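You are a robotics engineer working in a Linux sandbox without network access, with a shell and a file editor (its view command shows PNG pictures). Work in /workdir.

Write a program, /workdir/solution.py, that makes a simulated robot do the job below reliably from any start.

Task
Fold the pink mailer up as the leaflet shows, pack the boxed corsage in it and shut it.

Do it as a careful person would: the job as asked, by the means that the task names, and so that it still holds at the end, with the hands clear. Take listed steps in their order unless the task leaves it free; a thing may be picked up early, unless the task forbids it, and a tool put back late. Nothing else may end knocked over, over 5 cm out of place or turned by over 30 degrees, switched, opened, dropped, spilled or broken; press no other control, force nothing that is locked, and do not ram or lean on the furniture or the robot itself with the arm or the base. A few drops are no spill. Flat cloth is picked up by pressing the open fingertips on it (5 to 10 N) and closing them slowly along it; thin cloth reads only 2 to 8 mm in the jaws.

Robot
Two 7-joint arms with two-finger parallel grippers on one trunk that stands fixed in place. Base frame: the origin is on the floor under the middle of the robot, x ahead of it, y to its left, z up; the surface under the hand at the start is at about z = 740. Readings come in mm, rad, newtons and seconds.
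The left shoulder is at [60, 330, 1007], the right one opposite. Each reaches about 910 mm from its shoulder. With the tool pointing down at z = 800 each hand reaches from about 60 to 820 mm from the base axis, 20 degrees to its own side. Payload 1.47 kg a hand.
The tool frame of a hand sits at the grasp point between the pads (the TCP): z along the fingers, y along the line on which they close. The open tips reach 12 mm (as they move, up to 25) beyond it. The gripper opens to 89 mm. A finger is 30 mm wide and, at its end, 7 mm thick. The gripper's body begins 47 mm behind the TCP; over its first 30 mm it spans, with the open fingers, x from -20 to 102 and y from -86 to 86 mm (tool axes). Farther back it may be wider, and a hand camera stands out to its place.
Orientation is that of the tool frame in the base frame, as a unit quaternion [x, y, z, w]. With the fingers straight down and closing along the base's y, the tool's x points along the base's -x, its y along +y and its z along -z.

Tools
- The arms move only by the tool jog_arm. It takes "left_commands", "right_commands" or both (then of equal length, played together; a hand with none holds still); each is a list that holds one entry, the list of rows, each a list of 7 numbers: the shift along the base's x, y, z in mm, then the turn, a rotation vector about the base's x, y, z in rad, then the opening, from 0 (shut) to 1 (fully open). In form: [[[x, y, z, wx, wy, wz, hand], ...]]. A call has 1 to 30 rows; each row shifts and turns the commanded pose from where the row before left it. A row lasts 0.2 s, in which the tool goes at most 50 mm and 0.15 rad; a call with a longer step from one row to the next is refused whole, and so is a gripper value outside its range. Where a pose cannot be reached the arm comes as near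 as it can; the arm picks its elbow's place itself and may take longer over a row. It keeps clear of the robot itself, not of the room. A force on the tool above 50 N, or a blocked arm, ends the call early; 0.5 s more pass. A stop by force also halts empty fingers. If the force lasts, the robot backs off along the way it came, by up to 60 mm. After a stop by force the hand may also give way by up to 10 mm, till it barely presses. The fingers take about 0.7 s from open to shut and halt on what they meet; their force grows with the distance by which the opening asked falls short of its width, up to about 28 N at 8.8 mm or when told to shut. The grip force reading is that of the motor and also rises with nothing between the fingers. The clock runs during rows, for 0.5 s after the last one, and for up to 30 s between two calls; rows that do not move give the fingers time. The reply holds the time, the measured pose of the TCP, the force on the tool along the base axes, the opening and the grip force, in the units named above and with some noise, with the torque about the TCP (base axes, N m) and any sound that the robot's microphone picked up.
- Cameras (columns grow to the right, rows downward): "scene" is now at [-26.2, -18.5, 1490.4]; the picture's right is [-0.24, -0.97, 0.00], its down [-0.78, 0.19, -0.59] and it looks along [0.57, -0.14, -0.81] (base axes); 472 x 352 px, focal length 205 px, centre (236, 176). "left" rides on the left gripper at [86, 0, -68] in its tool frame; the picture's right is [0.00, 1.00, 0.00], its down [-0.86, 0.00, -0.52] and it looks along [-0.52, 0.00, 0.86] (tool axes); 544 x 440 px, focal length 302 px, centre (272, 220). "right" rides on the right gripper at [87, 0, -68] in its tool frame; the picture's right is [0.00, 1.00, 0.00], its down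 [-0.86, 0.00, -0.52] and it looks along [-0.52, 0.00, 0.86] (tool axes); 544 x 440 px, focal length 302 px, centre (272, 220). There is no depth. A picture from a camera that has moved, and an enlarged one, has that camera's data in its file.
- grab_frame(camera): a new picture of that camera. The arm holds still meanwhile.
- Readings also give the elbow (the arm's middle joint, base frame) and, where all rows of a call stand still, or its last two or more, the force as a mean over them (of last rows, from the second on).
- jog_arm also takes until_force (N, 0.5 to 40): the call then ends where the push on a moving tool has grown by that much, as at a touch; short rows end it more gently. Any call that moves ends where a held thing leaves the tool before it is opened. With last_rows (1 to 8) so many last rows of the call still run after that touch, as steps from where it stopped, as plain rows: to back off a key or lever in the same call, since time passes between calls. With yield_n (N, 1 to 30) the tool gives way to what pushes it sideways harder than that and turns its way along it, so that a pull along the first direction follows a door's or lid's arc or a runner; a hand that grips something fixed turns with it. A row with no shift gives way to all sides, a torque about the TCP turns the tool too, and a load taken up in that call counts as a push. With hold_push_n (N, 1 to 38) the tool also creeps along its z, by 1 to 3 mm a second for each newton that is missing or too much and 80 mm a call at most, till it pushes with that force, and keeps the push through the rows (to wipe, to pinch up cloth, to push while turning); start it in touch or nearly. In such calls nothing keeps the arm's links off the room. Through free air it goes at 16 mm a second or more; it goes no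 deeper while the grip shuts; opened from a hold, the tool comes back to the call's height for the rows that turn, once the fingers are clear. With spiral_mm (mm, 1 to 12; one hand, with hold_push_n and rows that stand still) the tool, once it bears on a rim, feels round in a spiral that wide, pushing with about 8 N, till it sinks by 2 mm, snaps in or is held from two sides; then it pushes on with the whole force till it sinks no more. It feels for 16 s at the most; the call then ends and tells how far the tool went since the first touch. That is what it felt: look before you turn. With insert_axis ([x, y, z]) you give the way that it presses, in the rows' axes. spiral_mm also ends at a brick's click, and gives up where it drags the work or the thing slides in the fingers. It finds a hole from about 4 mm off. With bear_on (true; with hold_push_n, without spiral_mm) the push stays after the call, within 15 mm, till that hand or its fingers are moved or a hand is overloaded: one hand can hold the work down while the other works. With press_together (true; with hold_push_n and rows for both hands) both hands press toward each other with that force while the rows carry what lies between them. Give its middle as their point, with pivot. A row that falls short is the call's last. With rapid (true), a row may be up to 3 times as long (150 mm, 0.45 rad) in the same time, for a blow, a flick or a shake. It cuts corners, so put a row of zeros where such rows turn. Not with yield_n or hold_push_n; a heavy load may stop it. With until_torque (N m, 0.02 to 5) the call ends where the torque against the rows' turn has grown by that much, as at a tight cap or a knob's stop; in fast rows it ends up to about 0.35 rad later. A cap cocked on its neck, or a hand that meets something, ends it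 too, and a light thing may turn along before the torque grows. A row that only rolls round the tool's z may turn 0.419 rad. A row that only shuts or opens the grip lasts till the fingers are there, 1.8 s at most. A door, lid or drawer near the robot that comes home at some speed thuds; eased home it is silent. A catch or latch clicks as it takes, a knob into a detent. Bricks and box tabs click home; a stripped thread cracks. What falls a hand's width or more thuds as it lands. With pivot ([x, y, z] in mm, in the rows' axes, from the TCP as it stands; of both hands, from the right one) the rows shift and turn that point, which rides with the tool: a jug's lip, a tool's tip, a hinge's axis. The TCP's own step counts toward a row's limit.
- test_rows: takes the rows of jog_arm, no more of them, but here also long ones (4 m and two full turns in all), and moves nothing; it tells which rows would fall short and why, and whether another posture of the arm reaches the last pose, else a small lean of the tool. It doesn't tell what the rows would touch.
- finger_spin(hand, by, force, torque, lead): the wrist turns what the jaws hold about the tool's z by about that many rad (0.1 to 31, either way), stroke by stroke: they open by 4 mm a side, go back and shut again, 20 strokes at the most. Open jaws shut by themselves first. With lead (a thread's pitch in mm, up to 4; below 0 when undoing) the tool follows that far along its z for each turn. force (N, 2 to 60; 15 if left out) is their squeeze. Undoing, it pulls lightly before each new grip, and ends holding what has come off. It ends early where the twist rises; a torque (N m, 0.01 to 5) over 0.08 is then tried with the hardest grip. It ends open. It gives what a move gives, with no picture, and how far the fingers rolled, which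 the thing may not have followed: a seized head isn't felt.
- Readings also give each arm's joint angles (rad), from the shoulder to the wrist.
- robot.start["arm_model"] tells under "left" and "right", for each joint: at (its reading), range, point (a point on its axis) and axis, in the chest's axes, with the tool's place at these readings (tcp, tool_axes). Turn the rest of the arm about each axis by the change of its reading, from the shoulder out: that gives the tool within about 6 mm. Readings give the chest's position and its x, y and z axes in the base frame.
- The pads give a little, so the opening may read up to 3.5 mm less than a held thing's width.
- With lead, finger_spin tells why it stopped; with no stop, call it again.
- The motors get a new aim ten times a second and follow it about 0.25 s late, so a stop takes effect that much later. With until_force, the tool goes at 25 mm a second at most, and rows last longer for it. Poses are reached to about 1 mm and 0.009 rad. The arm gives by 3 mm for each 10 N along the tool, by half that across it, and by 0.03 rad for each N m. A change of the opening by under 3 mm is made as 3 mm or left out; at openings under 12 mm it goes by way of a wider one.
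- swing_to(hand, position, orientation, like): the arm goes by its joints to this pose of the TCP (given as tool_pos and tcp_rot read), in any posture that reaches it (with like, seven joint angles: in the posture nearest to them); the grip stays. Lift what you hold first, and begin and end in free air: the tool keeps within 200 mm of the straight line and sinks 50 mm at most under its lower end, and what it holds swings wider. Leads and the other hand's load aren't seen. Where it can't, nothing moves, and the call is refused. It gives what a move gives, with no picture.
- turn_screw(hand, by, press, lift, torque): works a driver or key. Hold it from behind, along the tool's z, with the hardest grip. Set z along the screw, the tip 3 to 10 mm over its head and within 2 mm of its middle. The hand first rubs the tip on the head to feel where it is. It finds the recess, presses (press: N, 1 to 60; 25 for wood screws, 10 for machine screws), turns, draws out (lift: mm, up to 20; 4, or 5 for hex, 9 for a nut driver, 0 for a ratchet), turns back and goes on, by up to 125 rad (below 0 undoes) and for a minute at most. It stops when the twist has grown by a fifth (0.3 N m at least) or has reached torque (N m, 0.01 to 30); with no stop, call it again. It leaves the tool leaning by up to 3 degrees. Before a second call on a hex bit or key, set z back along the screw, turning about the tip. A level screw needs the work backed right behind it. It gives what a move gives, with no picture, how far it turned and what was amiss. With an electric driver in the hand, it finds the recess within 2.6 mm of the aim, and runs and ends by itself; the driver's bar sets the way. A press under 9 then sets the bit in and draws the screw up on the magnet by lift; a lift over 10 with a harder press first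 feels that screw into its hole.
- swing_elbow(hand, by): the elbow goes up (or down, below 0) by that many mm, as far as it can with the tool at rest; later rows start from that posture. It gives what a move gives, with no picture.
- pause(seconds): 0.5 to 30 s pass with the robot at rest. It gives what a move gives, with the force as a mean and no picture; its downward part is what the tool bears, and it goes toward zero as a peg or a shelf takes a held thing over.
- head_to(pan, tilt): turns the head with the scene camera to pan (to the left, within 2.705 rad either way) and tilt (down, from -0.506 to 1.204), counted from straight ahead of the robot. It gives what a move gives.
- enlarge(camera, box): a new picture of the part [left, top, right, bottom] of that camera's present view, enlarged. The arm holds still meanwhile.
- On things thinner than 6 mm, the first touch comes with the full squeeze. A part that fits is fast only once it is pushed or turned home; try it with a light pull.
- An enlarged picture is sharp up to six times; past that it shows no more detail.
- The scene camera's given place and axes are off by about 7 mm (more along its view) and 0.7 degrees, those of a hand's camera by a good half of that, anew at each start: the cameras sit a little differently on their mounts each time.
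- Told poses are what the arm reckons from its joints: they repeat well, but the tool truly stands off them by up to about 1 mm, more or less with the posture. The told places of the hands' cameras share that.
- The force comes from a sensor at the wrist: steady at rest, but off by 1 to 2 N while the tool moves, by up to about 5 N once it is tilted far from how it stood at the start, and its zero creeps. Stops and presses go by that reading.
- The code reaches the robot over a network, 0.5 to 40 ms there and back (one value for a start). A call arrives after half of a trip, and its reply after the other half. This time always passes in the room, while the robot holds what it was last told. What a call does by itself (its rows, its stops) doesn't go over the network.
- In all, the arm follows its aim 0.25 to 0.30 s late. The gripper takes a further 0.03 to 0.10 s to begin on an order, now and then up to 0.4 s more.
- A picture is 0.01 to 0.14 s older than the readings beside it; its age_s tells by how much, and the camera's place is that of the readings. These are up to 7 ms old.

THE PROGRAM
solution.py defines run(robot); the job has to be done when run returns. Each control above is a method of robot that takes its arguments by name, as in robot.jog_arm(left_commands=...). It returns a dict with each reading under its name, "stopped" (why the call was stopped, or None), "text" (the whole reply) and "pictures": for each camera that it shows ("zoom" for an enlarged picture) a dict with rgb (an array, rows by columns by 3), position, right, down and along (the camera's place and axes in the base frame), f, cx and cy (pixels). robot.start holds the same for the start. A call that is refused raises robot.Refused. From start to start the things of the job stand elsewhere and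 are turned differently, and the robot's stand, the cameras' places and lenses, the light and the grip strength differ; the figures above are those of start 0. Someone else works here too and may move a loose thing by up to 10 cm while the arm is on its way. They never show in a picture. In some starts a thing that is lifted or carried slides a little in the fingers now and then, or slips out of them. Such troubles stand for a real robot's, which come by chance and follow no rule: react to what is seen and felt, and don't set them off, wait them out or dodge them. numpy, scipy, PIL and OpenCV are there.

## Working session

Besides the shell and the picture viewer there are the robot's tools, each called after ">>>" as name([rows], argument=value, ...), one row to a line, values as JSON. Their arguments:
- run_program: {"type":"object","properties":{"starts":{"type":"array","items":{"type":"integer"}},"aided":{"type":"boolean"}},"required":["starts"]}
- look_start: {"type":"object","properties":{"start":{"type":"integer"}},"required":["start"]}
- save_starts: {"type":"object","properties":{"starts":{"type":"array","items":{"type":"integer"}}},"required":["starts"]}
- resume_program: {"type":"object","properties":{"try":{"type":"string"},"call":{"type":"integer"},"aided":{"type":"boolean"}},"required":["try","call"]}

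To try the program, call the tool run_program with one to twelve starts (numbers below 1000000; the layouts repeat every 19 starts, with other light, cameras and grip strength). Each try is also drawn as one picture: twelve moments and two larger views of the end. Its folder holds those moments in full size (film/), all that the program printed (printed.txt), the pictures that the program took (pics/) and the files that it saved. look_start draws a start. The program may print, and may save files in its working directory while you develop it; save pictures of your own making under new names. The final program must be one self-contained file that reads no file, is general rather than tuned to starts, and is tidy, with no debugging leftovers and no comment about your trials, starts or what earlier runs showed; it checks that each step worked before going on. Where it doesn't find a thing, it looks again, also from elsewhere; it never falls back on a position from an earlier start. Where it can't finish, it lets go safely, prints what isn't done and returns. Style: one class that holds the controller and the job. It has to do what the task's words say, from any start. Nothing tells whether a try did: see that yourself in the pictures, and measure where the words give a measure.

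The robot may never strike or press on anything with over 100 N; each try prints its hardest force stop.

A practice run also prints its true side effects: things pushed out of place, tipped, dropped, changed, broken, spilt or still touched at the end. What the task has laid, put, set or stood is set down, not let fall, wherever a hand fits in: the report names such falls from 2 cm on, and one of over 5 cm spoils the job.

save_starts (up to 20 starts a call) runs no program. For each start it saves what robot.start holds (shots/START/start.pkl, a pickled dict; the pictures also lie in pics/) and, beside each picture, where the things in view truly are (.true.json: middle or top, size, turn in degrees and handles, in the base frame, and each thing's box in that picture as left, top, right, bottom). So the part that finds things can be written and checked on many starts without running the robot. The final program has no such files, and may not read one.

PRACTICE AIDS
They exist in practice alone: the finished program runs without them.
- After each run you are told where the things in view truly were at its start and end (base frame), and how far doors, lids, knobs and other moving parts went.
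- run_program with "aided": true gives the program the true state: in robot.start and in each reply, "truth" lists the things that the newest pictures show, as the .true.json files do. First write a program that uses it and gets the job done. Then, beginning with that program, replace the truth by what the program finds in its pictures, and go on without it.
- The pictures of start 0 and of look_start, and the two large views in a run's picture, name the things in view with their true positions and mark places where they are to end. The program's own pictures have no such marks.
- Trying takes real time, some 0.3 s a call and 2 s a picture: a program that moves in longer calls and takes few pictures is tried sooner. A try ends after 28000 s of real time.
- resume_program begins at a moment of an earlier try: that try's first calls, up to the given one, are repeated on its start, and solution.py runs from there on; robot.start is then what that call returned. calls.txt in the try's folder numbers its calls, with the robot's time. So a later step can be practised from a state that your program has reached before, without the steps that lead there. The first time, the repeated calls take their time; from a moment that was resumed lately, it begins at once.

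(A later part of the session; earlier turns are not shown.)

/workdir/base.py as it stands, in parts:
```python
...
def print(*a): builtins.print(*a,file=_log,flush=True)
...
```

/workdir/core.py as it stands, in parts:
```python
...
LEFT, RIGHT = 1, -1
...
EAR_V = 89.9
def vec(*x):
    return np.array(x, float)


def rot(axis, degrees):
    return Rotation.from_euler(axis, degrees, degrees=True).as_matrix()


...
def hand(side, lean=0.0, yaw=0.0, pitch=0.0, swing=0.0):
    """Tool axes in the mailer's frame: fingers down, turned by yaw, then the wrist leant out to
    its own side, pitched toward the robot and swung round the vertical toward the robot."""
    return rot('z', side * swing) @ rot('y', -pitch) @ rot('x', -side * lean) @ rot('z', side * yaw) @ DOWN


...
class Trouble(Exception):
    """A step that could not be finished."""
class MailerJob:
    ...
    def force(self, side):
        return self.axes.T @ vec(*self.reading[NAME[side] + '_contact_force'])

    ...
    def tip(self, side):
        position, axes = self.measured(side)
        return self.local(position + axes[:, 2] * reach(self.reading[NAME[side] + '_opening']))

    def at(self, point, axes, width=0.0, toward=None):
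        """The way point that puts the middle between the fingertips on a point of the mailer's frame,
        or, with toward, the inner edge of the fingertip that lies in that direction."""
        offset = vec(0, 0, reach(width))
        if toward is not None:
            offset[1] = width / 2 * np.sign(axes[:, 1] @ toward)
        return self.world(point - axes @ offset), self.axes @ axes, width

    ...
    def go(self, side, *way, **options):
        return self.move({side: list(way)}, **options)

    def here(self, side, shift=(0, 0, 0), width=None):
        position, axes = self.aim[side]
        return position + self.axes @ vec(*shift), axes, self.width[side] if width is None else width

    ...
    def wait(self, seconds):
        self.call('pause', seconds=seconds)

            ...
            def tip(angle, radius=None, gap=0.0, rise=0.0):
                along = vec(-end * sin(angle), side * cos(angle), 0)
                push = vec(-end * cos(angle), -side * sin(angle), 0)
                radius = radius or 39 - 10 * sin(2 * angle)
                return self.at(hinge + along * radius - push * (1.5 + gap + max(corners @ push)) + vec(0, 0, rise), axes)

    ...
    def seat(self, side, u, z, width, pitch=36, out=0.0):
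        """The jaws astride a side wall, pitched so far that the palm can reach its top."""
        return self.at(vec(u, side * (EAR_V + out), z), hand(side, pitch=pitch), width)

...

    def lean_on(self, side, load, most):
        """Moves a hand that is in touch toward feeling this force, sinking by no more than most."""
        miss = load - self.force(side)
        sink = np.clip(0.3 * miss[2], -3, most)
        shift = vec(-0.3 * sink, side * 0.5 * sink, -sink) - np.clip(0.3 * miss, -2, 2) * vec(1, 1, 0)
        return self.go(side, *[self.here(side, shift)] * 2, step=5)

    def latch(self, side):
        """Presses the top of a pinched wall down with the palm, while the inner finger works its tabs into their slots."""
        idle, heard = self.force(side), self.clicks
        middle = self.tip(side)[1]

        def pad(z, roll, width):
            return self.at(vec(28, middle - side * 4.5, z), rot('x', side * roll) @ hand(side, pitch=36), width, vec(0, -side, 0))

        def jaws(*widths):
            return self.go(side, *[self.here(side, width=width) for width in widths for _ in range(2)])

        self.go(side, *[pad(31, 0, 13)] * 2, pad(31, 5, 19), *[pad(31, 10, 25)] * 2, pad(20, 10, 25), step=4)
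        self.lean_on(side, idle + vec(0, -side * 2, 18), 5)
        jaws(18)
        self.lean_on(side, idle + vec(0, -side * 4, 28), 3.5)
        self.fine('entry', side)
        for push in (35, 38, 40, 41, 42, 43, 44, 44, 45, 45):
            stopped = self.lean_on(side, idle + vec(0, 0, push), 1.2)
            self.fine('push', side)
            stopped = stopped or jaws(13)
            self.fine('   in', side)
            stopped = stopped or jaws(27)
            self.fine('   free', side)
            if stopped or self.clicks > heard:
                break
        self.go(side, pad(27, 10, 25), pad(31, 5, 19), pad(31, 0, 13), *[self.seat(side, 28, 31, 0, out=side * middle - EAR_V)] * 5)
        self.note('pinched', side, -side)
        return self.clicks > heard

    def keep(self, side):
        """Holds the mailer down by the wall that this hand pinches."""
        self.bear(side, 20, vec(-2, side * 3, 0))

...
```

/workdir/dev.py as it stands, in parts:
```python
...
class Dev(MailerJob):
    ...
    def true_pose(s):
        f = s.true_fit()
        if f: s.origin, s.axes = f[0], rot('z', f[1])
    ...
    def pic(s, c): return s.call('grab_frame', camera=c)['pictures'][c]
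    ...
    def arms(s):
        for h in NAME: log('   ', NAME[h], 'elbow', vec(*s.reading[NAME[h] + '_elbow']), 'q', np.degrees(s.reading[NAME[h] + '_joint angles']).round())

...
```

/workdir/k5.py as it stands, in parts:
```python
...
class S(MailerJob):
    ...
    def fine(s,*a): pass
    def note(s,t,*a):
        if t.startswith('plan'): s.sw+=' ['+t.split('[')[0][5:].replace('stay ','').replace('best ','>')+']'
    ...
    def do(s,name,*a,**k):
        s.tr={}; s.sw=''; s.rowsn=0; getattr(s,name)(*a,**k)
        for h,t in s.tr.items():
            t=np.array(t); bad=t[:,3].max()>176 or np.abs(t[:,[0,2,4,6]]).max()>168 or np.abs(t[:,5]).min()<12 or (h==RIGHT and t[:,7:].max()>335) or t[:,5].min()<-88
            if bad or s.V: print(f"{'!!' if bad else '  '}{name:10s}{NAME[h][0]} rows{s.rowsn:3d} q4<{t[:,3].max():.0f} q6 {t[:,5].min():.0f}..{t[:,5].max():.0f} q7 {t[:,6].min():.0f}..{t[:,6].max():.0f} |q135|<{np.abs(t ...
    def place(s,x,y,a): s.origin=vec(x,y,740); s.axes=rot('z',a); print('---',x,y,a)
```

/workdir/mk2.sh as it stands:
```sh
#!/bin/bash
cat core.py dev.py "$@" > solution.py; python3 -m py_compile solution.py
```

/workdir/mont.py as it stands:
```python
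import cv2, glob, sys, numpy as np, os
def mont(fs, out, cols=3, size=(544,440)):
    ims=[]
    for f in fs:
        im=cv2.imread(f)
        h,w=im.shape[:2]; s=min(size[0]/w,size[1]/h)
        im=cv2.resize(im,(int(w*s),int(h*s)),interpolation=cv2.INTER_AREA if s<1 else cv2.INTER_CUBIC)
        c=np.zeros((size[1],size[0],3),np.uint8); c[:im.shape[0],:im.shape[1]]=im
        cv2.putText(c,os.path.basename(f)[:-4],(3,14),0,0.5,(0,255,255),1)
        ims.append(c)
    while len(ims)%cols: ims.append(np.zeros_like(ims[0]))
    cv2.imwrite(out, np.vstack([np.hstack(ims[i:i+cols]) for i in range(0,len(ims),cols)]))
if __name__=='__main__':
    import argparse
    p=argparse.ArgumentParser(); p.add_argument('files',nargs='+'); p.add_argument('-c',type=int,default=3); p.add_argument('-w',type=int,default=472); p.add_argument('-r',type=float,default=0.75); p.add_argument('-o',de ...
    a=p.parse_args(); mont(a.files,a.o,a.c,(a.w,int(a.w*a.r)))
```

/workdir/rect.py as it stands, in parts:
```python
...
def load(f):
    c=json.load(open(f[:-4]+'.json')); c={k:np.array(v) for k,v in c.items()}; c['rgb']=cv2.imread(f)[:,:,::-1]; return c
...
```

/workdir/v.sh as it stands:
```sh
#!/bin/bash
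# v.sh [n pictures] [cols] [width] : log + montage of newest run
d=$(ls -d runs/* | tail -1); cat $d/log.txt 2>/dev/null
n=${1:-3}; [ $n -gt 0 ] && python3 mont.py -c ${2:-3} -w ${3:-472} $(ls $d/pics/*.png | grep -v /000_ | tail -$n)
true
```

```bash
cd /workdir; ls; ls runs | tail -12; cat runs/064_start3/log.txt; ls runs/064_start3; cat runs/064_start3/solution.py 2>/dev/null | tail -30
```

```text
__pycache__
all_scene.png
base.py
core.py
dev.py
e1.py
e2.py
e3.py
e4.py
fitik.py
geo.py
k2.py
k3.py
k4.py
k5.py
k6.py
k7.py
kin.py
mk.sh
mk2.sh
mont.py
pics
poses.pkl
rect.py
room.py
runs
shots
solution.py
start0
t1.py
t2.py
t3.py
v.sh
054_start3
055_start3
056_start3
057_start3
058_start3
059_start3
060_start3
061_start3
062_start3
063_start3
064_start3
065_start3
[94 205s] start l[26.2 89.  30.7] F[-1.6 -0.4  1. ] w9 r[  0.3 -90.1   4.9] F[-1.5 -0.6 24.5] w3 bw=91 fw=92 lfe=90 lid=5 liw=123 llw=-2 low=90 lwt=55 rbe=90 rfe=90 | d[0. 0.] 0.0 
OFF 97 left [ 2.  -3.8  4.7] 0.03 [ 0.2 -6.2 12.1] 
[98 210] entry [28.7 93.3 21.7] F [-1.6 -5.8 22.8] T [-0.26, 0.9, -0.07] w 18.9 g 3.6 90.3 64.3 179.8 other [-0.6  0.7 23.3] 
[99 211] push [28.7 93.3 21.3] F [-2.3 -2.8 25.6] T [-0.28, 0.99, -0.14] w 18.9 g 2.6 90.2 67.6 179.9 other [-0.6  0.8 23.1] 
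OFF 100 left [ 2.9 -5.6  7.9] 0.044 [-1.7 -3.7 24.1] 
[100 213]    in [28.7 91.8 21. ] F [-1.7 -3.7 24.1] T [-0.63, 1.08, -0.49] w 15.0 g 7.2 90.1 68.5 180.1 other [-0.6  0.4 23.2] 
OFF 101 left [ 2.7 -5.6  8.4] 0.048 [-2.3  0.5  6.5] 
[101 215]    free [28.3 91.7 21.6] F [-2.3  0.5  6.5] T [-0.03, 0.31, -0.05] w 26.9 g 0.4 90.1 67.0 174.0 other [-1.   0.5 23.5] 
[102 216] push [28.4 93.5 20.9] F [-3.1 -3.6 30.9] T [-0.03, 1.4, -0.04] w 26.9 g 0.5 90.0 69.3 175.7 other [-0.5  0.8 22.9] 
OFF 103 left [ 3.2 -6.5  8.6] 0.043 [-3.  -6.1 29. ] 
[103 217]    in [28.4 91.9 20.5] F [-3.  -6.1 29. ] T [-0.38, 1.48, -0.2] w 15.7 g 6.2 90.0 69.8 180.1 other [-0.4  0.9 22.7] 
OFF 104 left [ 2.4 -7.   9. ] 0.062 [-0.4 -0.6  4.3] 
[104 219]    free [27.1 91.1 20.8] F [-0.4 -0.6  4.3] T [-0.02, 0.18, -0.01] w 27.6 g 0.9 90.0 65.1 172.6 other [-0.7  0.3 23.3] 
[105 220] push [26.3 91.3 18.1] F [-5.  -9.7 29.2] T [0.18, 1.22, 0.35] w 27.6 g 1.1 89.4 72.5 173.0 other [-0.1  1.  22.3] 
OFF 106 left [ 2.1 -7.7  7.9] 0.093 [-4.6 -9.9 30. ] 
[106 221]    in [26.4 90.6 17.9] F [-4.6 -9.9 30. ] T [-0.1, 1.37, 0.35] w 16.4 g 6.7 89.9 69.6 178.3 other [-0.2  1.3 22.2] 
OFF 107 left [ 1.8 -7.1  8.4] 0.106 [ 1.8 -0.3  2.9] 
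[107 223]    free [25.8 91.1 18.4] F [ 1.8 -0.3  2.9] T [0.01, 0.24, 0.02] w 26.9 g 0.1 90.0 68.1 173.0 other [-1.   0.7 23.2] 
[108 224] push [26.  91.5 17.3] F [-6.8 -7.5 37.6] T [0.2, 1.63, 0.29] w 26.9 g 0.0 89.7 71.2 173.7 other [ 0.2  1.6 21.7] 
OFF 109 left [ 1.3 -8.   8.5] 0.105 [-5.5 -9.7 32.9] 
[109 225]    in [26.1 90.7 17.2] F [-5.5 -9.7 32.9] T [-0.09, 1.63, 0.26] w 16.1 g 6.4 89.9 69.5 178.4 other [ 0.   1.5 21.9] 
OFF 110 left [ 0.9 -7.5  8.8] 0.126 [ 0.8 -0.7  1.5] 
[110 227]    free [25.1 91.  17.3] F [ 0.8 -0.7  1.5] T [0.02, 0.14, 0.02] w 26.2 g 0.5 90.0 68.1 172.9 other [-1.1  0.5 23.5] 
[111 228] push [24.2 90.7 14.4] F [-9.8 -9.4 38.3] T [0.22, 1.47, 0.24] w 26.9 g 0.9 89.3 72.6 172.9 other [ 0.3  1.4 22. ] 
[112 229]    in [24.3 89.8 14.3] F [ -8.2 -12.   32.9] T [-0.08, 1.51, 0.24] w 15.7 g 6.3 89.8 69.8 177.2 other [ 0.4  1.7 21.6] 
OFF 113 left [-0.7 -0.6 -0.9] 0.056 [1.3 0.2 4. ] 
[113 231]    free [23.8 90.2 14.7] F [1.3 0.2 4. ] T [0.0, 0.22, -0.01] w 27.3 g 0.0 89.9 68.3 171.6 other [-0.5  0.5 23.1] 
[114 232] push [22.1 90.  10.8] F [-12.5 -14.1  44.6] T [0.41, 1.56, 0.57] w 27.3 g 0.6 89.2 74.4 171.5 other [-1.4 -0.7 25.4] 
STOP 115 stopped in row 1 (left hand): the force on the tool passed its limit at 52 N (the readings are from after the stop); the
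OFF 115 left [-1.9 -1.6 -3. ] 0.112 [-1.6 -2.1 12.5] 
[115 233]    in [21.9 89.5 10.7] F [-1.6 -2.1 12.5] T [0.11, 0.54, 0.06] w 23.1 g 0.1 89.7 69.7 176.4 other [-0.1 -0.2  0.7] 
[115 233]    free [21.9 89.5 10.7] F [-1.6 -2.1 12.5] T [0.11, 0.54, 0.06] w 23.1 g 0.1 89.7 69.7 176.4 other [-0.1 -0.2  0.7] 
[116 236s] pinched l[28.9 90.7 29.6] F[0.2 0.5 1. ] w9 r[  1.6 -89.    5.5] F[ 0.4 -0.1  3.8] w3 bw=91 fw=91 lfe=90 lid=5 liw=119 low=90 lwt=61 rbe=89 rfe=89 | d[1.1 1.5] 0.1 TILT1 
[120 241] entry [27.  96.1 22.2] F [-1.9 -6.1 21.4] T [-0.29, 0.93, -0.07] w 18.9 g 3.2 90.4 80.7 180.4 other [1.4 2.7 2.4] 
[121 242] push [27.1 95.8 21.3] F [-0.4 -3.7 21.9] T [-0.27, 0.95, -0.11] w 18.9 g 2.6 90.4 87.3 180.4 other [1.2 2.8 2.3] 
OFF 122 left [ 2.9 -4.5  6.3] 0.025 [ 0.3 -6.  19.1] 
[122 243]    in [27.2 94.6 20.9] F [ 0.3 -6.  19.1] T [-0.54, 1.04, -0.31] w 16.1 g 7.0 90.4 87.6 180.5 other [1.7 3.  2.2] 
OFF 123 left [ 2.5 -5.1  6.8] 0.037 [ 0.1 -0.2  1.1] 
[123 245]    free [26.4 93.8 21.3] F [ 0.1 -0.2  1.1] T [0.01, 0.1, 0.02] w 26.2 g 0.0 89.5 86.3 179.2 other [-0.2  0.6  3.5] 
[124 248s] pinched l[28.5 91.4 30.4] F[-0.  -0.9  1.1] w9 r[  1.7 -89.    5.1] F[0.8 0.9 3.5] w3 bw=91 fw=91 lfe=90 lid=5 liw=95 low=90 lwt=85 rbe=89 rfe=89 | d[0.9 2.1] 0.3 TILT1 
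[125 250s] pressed l[29.  90.9 28.4] F[-4.5 -0.8 23.7] w9 bw=91 fw=91 lfe=90 lid=5 liw=95 low=90 lwt=85 rbe=89 rfe=89 | d[1.1 1.5] 0.1 
OFF 128 right [1.2 3.  6. ] 0.038 [ 0.5  0.2 -0.2] 
[128 255s] freed l[27.9 90.6 27.8] F[-0.6 -3.3 18.7] w9 r[   1.2 -156.   136. ] F[ 0.5  0.2 -0.2] w30 bw=91 fw=91 lfe=90 lid=5 liw=95 low=90 lwt=86 rbe=90 rfe=90 | d[0.1 1.4] 0.1 
[130 255s] plan right stay 6.15 best 1.72 [  -9.  -28.   49.  148.   29.   53. -158.] bw=91 fw=91 lfe=90 lid=5 liw=95 low=90 lwt=86 rbe=90 rfe=90 | d[0.2 1.4] 0.2 
[136 263s] flicked 0.4 r[ -24.1 -144.6   58.9] F[-2.  -4.1  6.3] w65 bw=90 fw=91 lfe=90 liw=95 low=90 lwt=86 rbe=90 rfe=90 riw=60 rwt=9 | d[0. 3.] -0.2 
[137 264s] released bw=90 fw=91 lfe=90 lid=5 liw=95 low=90 lwt=86 rfe=90 riw=26 | d[0. 3.] -0.2 
[138 267s] side up r[ -9.4 -42.   89.8] F[ 0.2 -0.7  1.5] w45 bw=90 lfe=90 lid=5 liw=95 low=90 lwt=86 rbe=90 rfe=90 riw=77 row=71 rwt=13 | d[0.3 3.1] -0.3 
STOP 139 stopped in row 8 (right hand): the arm was blocked (forearm on something outside); the commanded pose is now the measure
    left elbow [  92.   352.1 1301.9] q [  69.   -9.  -46.  163. -128.   23.  -37.]
    right elbow [ 121. -421. 1284.] q [-80.  25. 123. 153. -46.  32. -98.]
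TROUBLE stop
[139 270s] end l[28.8 91.3 27.8] F[-0.2 -0.2  1.4] w9 r[  -9.6 -142.6  107.7] F[0.2 0.  0.1] w34 bw=90 fw=91 lfe=90 lid=5 liw=95 low=90 lwt=86 rfe=90 riw=36 row=32 | d[0.5 2. ] 0.0 
calls.txt
film
film.png
log.txt
looks.jsonl
pics
printed.txt
solution.py
        if not hasattr(s, 'sc'): s.sc = s.robot.start['pictures']['scene'] if 'scene' in (s.robot.start.get('pictures') or {}) else s.pic('scene')
        c = s.sc; d = s.world(p) - c['position']; z = d @ c['along']; x = c['cx'] + c['f'] * (d @ c['right']) / z; y = c['cy'] + c['f'] * (d @ c['down']) / z
        return s.call('enlarge', camera='scene', box=[int(x - half), int(y - half * .75), int(x + half), int(y + half * .75)])
    def arms(s):
        for h in NAME: log('   ', NAME[h], 'elbow', vec(*s.reading[NAME[h] + '_elbow']), 'q', np.degrees(s.reading[NAME[h] + '_joint angles']).round())

def run(robot):
    j = Dev(robot, START)
    try: main(j)
    except Trouble as e: log('TROUBLE', e); j.note('end', LEFT, RIGHT)
def camzoom(j, cam, p, half=60):
    c = j.pic(cam); d = j.world(p) - c['position']; z = d @ c['along']; x = c['cx'] + c['f'] * (d @ c['right']) / z; y = c['cy'] + c['f'] * (d @ c['down']) / z
    x = np.clip(x, half, 544 - half); y = np.clip(y, half * .8, 440 - half * .8)
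    return j.call('enlarge', camera=cam, box=[int(x - half), int(y - half * .8), int(x + half), int(y + half * .8)])
def fine(j,tag,s=LEFT):
    n='pink mailer '+NAME[s]
    a={k[len(n):]:round(t['now'],1) for k,t in j.truth.items() if k.startswith(n) and 'now' in t and 'wall' in k}
    o,t,i=[a.get(k,0) for k in (' outer wall',' wall top',' inner wall')]
    log(f"[{j.n} {j.reading['clock']:.0f}] {tag}", j.tip(s), 'F',j.force(s),'T',np.round(j.reading[NAME[s]+'_wrist_torque'],2).tolist(),'w',j.reading[NAME[s]+'_opening'],'g',j.reading[NAME[s]+'_grip_force'],o,t,round(t+i,1),'other',j.force(-s), ' '.join(l for l in j.reading['text'].split('\n') if l.startswith('heard')))
Dev.fine = fine
START=92
def main(j):
    j.strain[RIGHT]=vec(-1.5,-5,-8.7); j.width[RIGHT]=0; j.width[LEFT]=0
    j.pic('left'); j.true_pose(); j.wait(1); j.note('start',LEFT,RIGHT)
    if not (j.latch(LEFT) or j.latch(LEFT)): raise Trouble('no latch')
    j.keep(LEFT)
    j.free_ears(RIGHT); j.note('freed',LEFT,RIGHT); j.zoom()
    j.side_up(RIGHT); j.note('up',LEFT,RIGHT); j.zoom(); j.need('row',30)
    j.side_over(RIGHT,False); j.zoom(); j.need('rwt',45)
    j.latch(RIGHT) or j.latch(RIGHT); j.zoom(); j.arms()
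```

```bash
cd /workdir && python3 - <<'E'
s=open('core.py').read()
a=s.index("    def latch(self, side):"); b=s.index("    def keep(self, side):")
new='''    def latch(self, side):
        """Presses the top of a pinched wall down with the palm, while the inner finger works its tabs into their slots."""
        idle, heard = self.force(side), self.clicks
        middle = self.tip(side)[1]

        def pad(z, roll, width):
            return self.at(vec(28, middle - side * 4.5, z), rot('x', side * roll) @ hand(side, pitch=36), width, vec(0, -side, 0))

        self.go(side, *[pad(31, 0, 13)] * 2, pad(31, 5, 19), *[pad(31, 10, 25)] * 2, pad(20, 10, 25), step=4)
        self.lean_on(side, idle + vec(0, -side * 2, 18), 5)
        self.fine('palm', side)
        for push, out, most, width in ((18, 3, 1, 18), (28, 4, 3.5, 18), (33, 3, 1.5, 18), (35, 0, 1.2, 13), (36, 0, 1.2, 27),
                                       (38, 0, 1.2, 13), (40, 0, 1.2, 27), (41, 0, 1.2, 13), (42, 0, 1.2, 27)):
            stopped = self.lean_on(side, idle + vec(0, -side * out, push), most, width)
            self.fine(f'push {push}', side)
            if stopped or self.clicks > heard:
                break
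        self.go(side, pad(27, 10, 25), pad(31, 5, 19), pad(31, 0, 13), *[self.seat(side, 28, 31, 0, out=side * middle - EAR_V)] * 5)
        self.note('pinched', side, -side)
        return self.clicks > heard

'''
s=s[:a]+new+s[b:]
s=s.replace('''    def lean_on(self, side, load, most):''','''    def lean_on(self, side, load, most, width=None):''')
s=s.replace('''        return self.go(side, *[self.here(side, shift)] * 2, step=5)''','''        return self.go(side, *[self.here(side, shift * part, width) for part in (0.5, 0.9, 1)], step=5)''')
s=s.replace('''    def keep(self, side):''','''    def lighten(self, side, push):
        """Lessens the push of a hand that bears down."""
        self.strain[side] = self.strain[side] * push / max(push, self.force(side)[2])
        self.go(side, *[self.here(side)] * 5, hold_push_n=push, bear_on=True, insert_axis=[0, 0, -1])

    def keep(self, side):''')
open('core.py','w').write(s)
E
cat > t3.py <<'E'
START=92
def main(j):
    j.strain[RIGHT]=vec(-1.5,-5,-8.7); j.width[RIGHT]=0; j.width[LEFT]=0
    j.pic('left'); j.true_pose(); j.wait(1); j.note('start',LEFT,RIGHT)
    j.lighten(RIGHT,5); j.wait(0.5); j.note('light',LEFT,RIGHT)
    if not (j.latch(LEFT) or j.latch(LEFT)): raise Trouble('no latch')
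    j.arms()
E
./mk2.sh t3.py
```

```text
(no output)
```

>>> resume_program(try="runs/049_start3", call=92, aided=true)

```text
start 3: the program ran to its end; ended at 221 s after 13 calls; force stops 0; side effects: mailer is still touched; mailer right front ear is still touched; mailer right back ear is still touched; mailer right side is still touched; mailer left side is still touched; mailer left inner is still touched; picture: runs/066_start3/film.png
truly, at the start (base frame, mm): pink mailer middle [344.0, 89.0, 741.0], turned -97.0 degrees; boxed corsage middle [502.0, -124.0, 757.0], turned 157.0 degrees; pink mailer inside top [348.0, 88.0, 743.0], turned -97.0 degrees; pink mailer right back ear middle [413.0, -36.0, 741.0], turned to 0.0 degrees (shut 90.0, open 0.0); pink mailer right lid wing middle [501.0, -35.0, 741.0], turned to 0.0 degrees (shut 90.0, open 0.0); pink mailer right inner wall middle [320.0, -98.0, 741.0], turned to 0.0 degrees (shut 90.0, open 0.0); pink mailer right wall top middle [324.0, -66.0, 741.0], turned to 0.0 degrees (shut 90.0, open 0.0); pink mailer right outer wall middle [328.0, -33.0, 741.0], turned to -0.0 degrees (shut 90.0, open 0.0); pink mailer left inner wall middle [367.0, 275.0, 741.0], turned to 0.0 degrees (shut 90.0, open 0.0); pink mailer left wall top middle [363.0, 243.0, 741.0], turned to 0.0 degrees (shut 90.0, open 0.0); pink mailer left outer wall middle [359.0, 211.0, 741.0], turned to -0.0 degrees (shut 90.0, open 0.0); pink mailer left back ear middle [442.0, 192.0, 741.0], turned to 0.0 degrees (shut 90.0, open 0.0); pink mailer left front ear middle [274.0, 213.0, 741.0], turned to -0.0 degrees (shut 90.0, open 0.0); pink mailer lid middle [513.0, 67.0, 741.0], turned to -0.0 degrees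 (shut 90.0, open 0.0); pink mailer back wall middle [429.0, 78.0, 741.0], turned to -0.0 degrees (shut 90.0, open 0.0); pink mailer left lid wing middle [527.0, 170.0, 741.0], turned to 0.0 degrees (shut 90.0, open 0.0)
truly, at the end (base frame, mm): pink mailer middle [349.0, 97.0, 741.0], turned -93.0 degrees; boxed corsage middle [502.0, -124.0, 757.0], turned 157.0 degrees; pink mailer inside top [353.0, 97.0, 743.0], turned -93.0 degrees; pink mailer left wall top middle [354.0, 187.0, 801.0], turned to 88.1 degrees (shut 90.0, open 0.0); pink mailer left inner wall middle [354.0, 184.0, 772.0], turned to 92.4 degrees (shut 90.0, open 0.0); pink mailer left outer wall middle [354.0, 191.0, 771.0], turned to 89.6 degrees (shut 90.0, open 0.0); pink mailer right front ear middle [314.0, 8.0, 769.0], turned to 88.6 degrees (shut 90.0, open 0.0); pink mailer right back ear middle [376.0, 5.0, 769.0], turned to 88.7 degrees (shut 90.0, open 0.0); pink mailer right outer wall middle [343.0, -26.0, 742.0], turned to 0.2 degrees (shut 90.0, open 0.0); pink mailer left front ear middle [323.0, 189.0, 769.0], turned to 89.5 degrees (shut 90.0, open 0.0); pink mailer right wall top middle [341.0, -58.0, 742.0], turned to 0.3 degrees (shut 90.0, open 0.0); pink mailer left lid wing middle [405.0, 198.0, 856.0], turned to -1.5 degrees (shut 90.0, open 0.0); pink mailer back wall middle [405.0, 94.0, 771.0], turned to 90.8 degrees (shut 90.0, open 0.0); pink mailer right inner wall middle [340.0, -91.0, 742.0], turned to 0.2 degrees (shut 90.0, open 0.0); pink mailer front wall middle [293.0, 100.0, 771.0], turned to 91.3 degrees (shut 90.0, open 0.0); pink mailer lid middle [400.0, 95.0, 855.0], turned to 4.8 degrees (shut 90.0, open 0.0)
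truly, parts that move: pink mailer right back ear turns from 90 (shut) to 0 (open) degrees: 0 at the start, 0 to 90.3 on the way, 88.7 at the end; pink mailer right lid wing turns from 90 (shut) to 0 (open) degrees: 0 at the start, 0 to 0 on the way, 0 at the end; pink mailer right inner wall turns from 90 (shut) to 0 (open) degrees: 0 at the start, 0 to 0.2 on the way, 0.2 at the end; pink mailer right wall top turns from 90 (shut) to 0 (open) degrees: 0 at the start, 0 to 0.3 on the way, 0.3 at the end; pink mailer right outer wall turns from 90 (shut) to 0 (open) degrees: -0 at the start, -0 to 0.2 on the way, 0.2 at the end; pink mailer left inner wall turns from 90 (shut) to 0 (open) degrees: 0 at the start, 0 to 126.1 on the way, 92.4 at the end; pink mailer left wall top turns from 90 (shut) to 0 (open) degrees: 0 at the start, 0 to 93 on the way, 88.1 at the end; pink mailer left outer wall turns from 90 (shut) to 0 (open) degrees: -0 at the start, -0 to 90.6 on the way, 89.6 at the end
```

```bash
cd /workdir && ./v.sh 0
```

```text
[94 205s] start l[26.2 89.  30.7] F[-1.5 -0.6  1. ] w9 r[  0.3 -90.1   4.9] F[-1.7 -0.6 24.7] w3 bw=91 fw=92 lfe=90 lid=5 liw=123 llw=-2 low=90 lwt=55 rbe=90 rfe=90 | d[0. 0.] 0.0 
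[96 208s] light l[25.8 87.7 30.5] F[-2.1 -3.3  0.9] w9 r[ -0.7 -91.7   4.9] F[2.9 3.3 4.2] w3 bw=91 fw=92 lfe=90 lid=5 liw=121 llw=-2 low=90 lwt=58 rbe=90 rfe=90 | d[-0.5 -1.6] -0.1 
[98 211] palm [28.7 93.7 22.8] F [-3.1 -7.2 16. ] T [0.07, 0.72, 0.25] w 25.2 g 0.8 90.3 61.1 178.4 other [1.2 3.  4.1] 
[99 213] push 18 [28.4 92.6 22. ] F [-1.6 -7.6 12.4] T [-0.27, 0.72, -0.05] w 19.9 g 4.2 90.1 66.4 179.9 other [1.6 2.8 4.5] 
[100 214] push 28 [28.5 92.5 21.5] F [-2.3 -7.  24.8] T [-0.24, 1.0, -0.01] w 19.6 g 3.2 90.0 68.7 180.0 other [1.8 3.3 4.2] 
[101 215] push 33 [28.5 92.4 21.4] F [-1.3 -8.1 27.6] T [-0.22, 1.1, 0.04] w 19.6 g 3.2 90.0 69.6 180.1 other [1.7 3.2 4.1] 
[102 216] push 35 [28.5 91.  20.8] F [-1.3 -8.3 28.8] T [-0.65, 1.38, -0.42] w 15.7 g 9.1 90.0 70.0 180.1 other [1.8 3.4 3.9] 
[103 218] push 36 [27.6 93.1 19.8] F [-3.9 -2.2 37.2] T [0.03, 1.75, 0.11] w 26.9 g 0.1 89.7 72.1 179.0 other [0.7 3.5 6.8] 
[104 219] push 38 [27.5 90.9 17.6] F [-0.  -8.9 26.6] T [-0.32, 1.86, 0.01] w 15.7 g 7.2 90.4 93.0 180.5 other [1.5 4.4 4.1] heard: click, click
[105 221s] pinched l[28.4 88.  30.6] F[-0.  -1.3  1.1] w9 r[ -1.9 -92.7   5.3] F[-0.   1.8  5.3] w3 bw=91 fw=91 lfe=90 lid=5 liw=92 llw=-2 low=90 lwt=88 rbe=89 rfe=89 | d[-2.7 -1.8] 0.1 
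    left elbow [  93.   359.  1300.9] q [  72.  -10.  -51.  162. -123.   20.  -44.]
    right elbow [  53.  -176.9 1262.1] q [ -72.  -24.  127.  138.   28.   26. -143.]
```

```bash
cd /workdir
cat kin.py; python3 - <<'E'
import pickle,json,glob,numpy as np
P=pickle.load(open('poses.pkl','rb'))
for i in range(19):
    T={}
    for f in glob.glob(f'shots/{i}/pics/*.true.json'):
        d=json.load(open(f)); d=d if isinstance(d,list) else d.get('things',d)
        for t in d: T[t['name']]=t
    o={n:(np.round(t.get('centre',t.get('top')))[:3].tolist(),t.get('yaw')) for n,t in T.items() if 'mailer' not in n}
    print(i,np.round(P[i]),o)
E
```

```text
import pickle, numpy as np
from core import *
np.set_printoptions(precision=1,suppress=True,linewidth=200)
class Arm:
    def __init__(s,start,side):
        m=start['arm_model'][NAME[side]]; s.q0=np.array(m['at']); s.lim=np.array(m['range']); s.c=np.array(start['chest position'])
        s.pt=np.array(m['point'])+s.c; s.ax=np.array(m['axis']); s.ax/=np.linalg.norm(s.ax,axis=1)[:,None]; s.tcp=np.array(m['tcp'])+s.c
        s.R=Rotation.from_matrix(np.array(m['tool_axes']).T).as_matrix(); s.side=side
    def fk(s,q):
        R=np.eye(3); t=np.zeros(3); P=[];A=[]
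        Q=Rotation.from_rotvec(s.ax*(q-s.q0)[:,None]).as_matrix()
        for i in range(7):
            P.append(R@s.pt[i]+t); A.append(R@s.ax[i])
            t=t+R@(s.pt[i]-Q[i]@s.pt[i]); R=R@Q[i]
        return R@s.tcp+t,R@s.R,np.array(P),np.array(A)
    def jac(s,q):
        p,R,P,A=s.fk(q); return p,R,np.vstack([np.cross(A,p-P).T/1000,A.T]),P,A
    def ik(s,q,p1,R1,n=30,W=None):
        W=np.eye(7) if W is None else np.diag(W)
        for i in range(n):
            p,R,J,P,A=s.jac(q); e=np.r_[(p1-p)/1000,Rotation.from_matrix(R1@R.T).as_rotvec()]
            if np.linalg.norm(e)<1e-4: break
            q=q+W@J.T@np.linalg.solve(J@W@J.T+1e-5*np.eye(6),e)
        return q
    def follow(s,q,p1,R1,n=20,W=None):
        p,R,_,_=s.fk(q); rv=Rotation.from_matrix(R1@R.T).as_rotvec()
        for t in np.linspace(0,1,n+1)[1:]: q=s.ik(q,p+(p1-p)*t,Rotation.from_rotvec(rv*t).as_matrix()@R,W=W)
        return q
class Fake:
    def __init__(s,i): s.start=pickle.load(open(f'shots/{i}/start.pkl','rb'))
if __name__=='__main__':
    r=Fake(3); j=MailerJob(r); j.origin=vec(344,89,740); j.axes=rot('z',-7)
    a=Arm(r.start,RIGHT); print(a.fk(a.q0)[2], r.start['right_elbow'], np.degrees(a.lim))
    q=a.follow(a.q0,*j.at(vec(-75,-90,150),hand(RIGHT,yaw=90),FULL)[:2]); print(np.degrees(q),a.fk(q)[2][3],'obs [46 -10 14 139 3 51 -26] 51 -322 1304')
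    a=Arm(r.start,LEFT)
    q=a.follow(a.q0,*j.at(vec(35,100,130),hand(LEFT,35))[:2]); q=a.follow(q,*j.at(vec(35,55,4),hand(LEFT,35))[:2]); print(np.degrees(q),a.fk(q)[2][3],'obs [110 -47 -111 153 -30 18 -164] 183 528 1193')
    q=a.follow(q,*j.at(vec(0,130,5),hand(LEFT,45))[:2]); print(np.degrees(q),a.fk(q)[2][3],'obs [78 -77 -110 153 -55 44 -162] 47 623 1058')
0 [456. -21.  -1.] {'boxed corsage': ([683.0, -283.0, 757.0], 43.0)}
1 [421.  32.   1.] {'boxed corsage': ([538.0, -266.0, 757.0], 90.0)}
2 [451.  28.   1.] {'boxed corsage': ([577.0, -295.0, 757.0], 108.0)}
3 [344.  89.  -0.] {'boxed corsage': ([502.0, -124.0, 757.0], 157.0)}
4 [467.  86.   0.] {'boxed corsage': ([622.0, -156.0, 757.0], -15.0)}
5 [426. 211.   0.] {'boxed corsage': ([498.0, -137.0, 757.0], -13.0)}
6 [358.  -1.   0.] {'boxed corsage': ([480.0, -274.0, 757.0], 47.0)}
7 [315. 138.   0.] {'boxed corsage': ([470.0, -75.0, 757.0], -123.0)}
8 [320. 156.  -0.] {'boxed corsage': ([490.0, -100.0, 757.0], -52.0)}
9 [390.  40.  -1.] {'boxed corsage': ([541.0, -298.0, 757.0], -149.0)}
10 [292.  52.  -0.] {'boxed corsage': ([477.0, -224.0, 757.0], 97.0)}
11 [393. 168.   1.] {'boxed corsage': ([565.0, -144.0, 757.0], 178.0)}
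12 [428.  40.   0.] {'boxed corsage': ([613.0, -209.0, 757.0], 120.0)}
13 [405.  44.   0.] {'boxed corsage': ([503.0, -268.0, 757.0], -170.0)}
14 [440. -24.   0.] {'boxed corsage': ([650.0, -208.0, 757.0], -139.0)}
15 [362. 100.   1.] {'boxed corsage': ([578.0, -127.0, 757.0], -17.0)}
16 [471.  84.  -0.] {'boxed corsage': ([611.0, -300.0, 757.0], -19.0)}
17 [473. 172.  -0.] {'boxed corsage': ([587.0, -150.0, 757.0], -60.0)}
18 [345. 194.   1.] {'boxed corsage': ([436.0, -190.0, 757.0], 82.0)}
```

```bash
cd /workdir && cat > k8.py <<'E'
from k5 import *
import sys
for x,y,a in eval(sys.argv[1]):
    j=S(); j.place(x,y,a)
    j.go(LEFT,j.at(vec(0,200,150),hand(LEFT,30))); j.go(RIGHT,j.at(vec(20,-200,240),hand(RIGHT,15,80)))
    for st in [('hold',LEFT,0,135,20,40),('ears',RIGHT),('straddle',RIGHT),('let_up',LEFT),('ears',LEFT),('side_up',LEFT),('pinch_ears',RIGHT),('side_over',LEFT,True),('latch',LEFT),('keep',LEFT),('free_ears',RIGHT),('side_up',RIGHT),('side_over',RIGHT,False),('latch',RIGHT)]:
        j.do(*st)
E
(timeout 500 python3 k8.py "[(400,100,-12),(440,100,0),(440,100,-12),(440,140,-12)]" > o1.txt &  timeout 500 python3 k8.py "[(360,100,-12),(400,140,-12),(440,100,-20),(400,100,-20)]" > o2.txt; wait); cat o1.txt o2.txt
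```

```text
--- 400 100 -12
!!ears      r rows 57 q4<165 q6 -39..69 q7 101..156 |q135|<138 elbow 141..526 wrist<245  [right 9.19 >0.69 ] swing(dq219 e375)
!!side_over l rows 52 q4<154 q6 11..50 q7 -159..-54 |q135|<133 elbow 370..568 wrist<421 
!!side_up   r rows 49 q4<162 q6 4..48 q7 -156..-85 |q135|<78 elbow 272..316 wrist<206  [right 1.31 >1.10 ] swing(dq25 e314)
--- 440 100 0
!!ears      l rows 57 q4<153 q6 12..111 q7 117..147 |q135|<124 elbow 124..513 wrist<468 
!!side_up   r rows 50 q4<149 q6 6..48 q7 -182..-113 |q135|<67 elbow 270..330 wrist<210  [right 1.23 >1.76 ]
!!side_over r rows 40 q4<150 q6 13..34 q7 -180..-59 |q135|<86 elbow 245..313 wrist<177 
--- 440 100 -12
!!ears      r rows 57 q4<158 q6 15..68 q7 118..173 |q135|<133 elbow 142..409 wrist<246  [right 10.80 >0.72 ] swing(dq219 e359)
!!side_over l rows 52 q4<150 q6 -1..40 q7 90..154 |q135|<133 elbow 134..321 wrist<338 
!!latch     l rows 46 q4<145 q6 10..18 q7 89..92 |q135|<135 elbow 90..135 wrist<143 
!!side_up   r rows 49 q4<157 q6 4..47 q7 -151..-100 |q135|<39 elbow 275..317 wrist<200  [right 1.28 >1.00 ] swing(dq40 e300)
!!side_over r rows 40 q4<158 q6 11..40 q7 -150..-55 |q135|<75 elbow 232..310 wrist<179 
--- 440 140 -12
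!!side_up   r rows 49 q4<153 q6 7..47 q7 -138..-98 |q135|<36 elbow 250..321 wrist<163  [right 1.28 >0.87 ] swing(dq37 e302)
--- 360 100 -12
!!side_over l rows 52 q4<161 q6 6..48 q7 95..150 |q135|<136 elbow 152..239 wrist<329 
!!latch     l rows 46 q4<158 q6 8..18 q7 95..98 |q135|<140 elbow 110..152 wrist<144 
!!side_up   r rows 49 q4<166 q6 3..58 q7 -157..-136 |q135|<111 elbow 208..313 wrist<176  [right 6.43 >1.00 ] swing(dq22 e272)
--- 400 140 -12
!!side_up   l rows 49 q4<156 q6 32..66 q7 -168..-140 |q135|<102 elbow 513..565 wrist<458  [left 7.49 >1.43 ] swing(dq307 e535)
!!side_over l rows 52 q4<157 q6 4..51 q7 -167..-56 |q135|<139 elbow 368..566 wrist<453 
!!side_up   r rows 49 q4<157 q6 6..49 q7 -155..-95 |q135|<121 elbow 167..328 wrist<140  [right 0.96 >0.84 ] swing(dq23 e274)
--- 440 100 -20
!!ears      r rows 57 q4<223 q6 -51..68 q7 117..322 |q135|<211 elbow 122..611 wrist<375  [right 9.33 >1.05 ] swing(dq217 e370)
!!side_over l rows 52 q4<149 q6 -1..36 q7 44..161 |q135|<154 elbow 228..399 wrist<361 
!!latch     l rows 46 q4<138 q6 3..9 q7 32..45 |q135|<162 elbow 177..239 wrist<168 
!!keep      l rows  8 q4<138 q6 7..7 q7 42..42 |q135|<149 elbow 238..240 wrist<170 
!!side_up   r rows 49 q4<135 q6 -56..-25 q7 65..118 |q135|<173 elbow 208..300 wrist<90  [right 1.25 >0.63 ] swing(dq25 e300)
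--- 400 100 -20
!!side_up   l rows 49 q4<154 q6 24..62 q7 111..203 |q135|<118 elbow 170..521 wrist<411  [left 4.24 >1.21 ] swing(dq113 e339)
!!side_over l rows 52 q4<165 q6 -35..41 q7 181..206 |q135|<129 elbow 230..517 wrist<406 
!!latch     l rows 46 q4<165 q6 -39..-30 q7 195..205 |q135|<130 elbow 172..239 wrist<280 
!!keep      l rows  8 q4<165 q6 -35..-35 q7 203..204 |q135|<130 elbow 237..239 wrist<281 
!!side_up   r rows 49 q4<163 q6 9..60 q7 -154..-136 |q135|<110 elbow 167..283 wrist<156  [right 1.58 >0.82 ] swing(dq50 e316)
```

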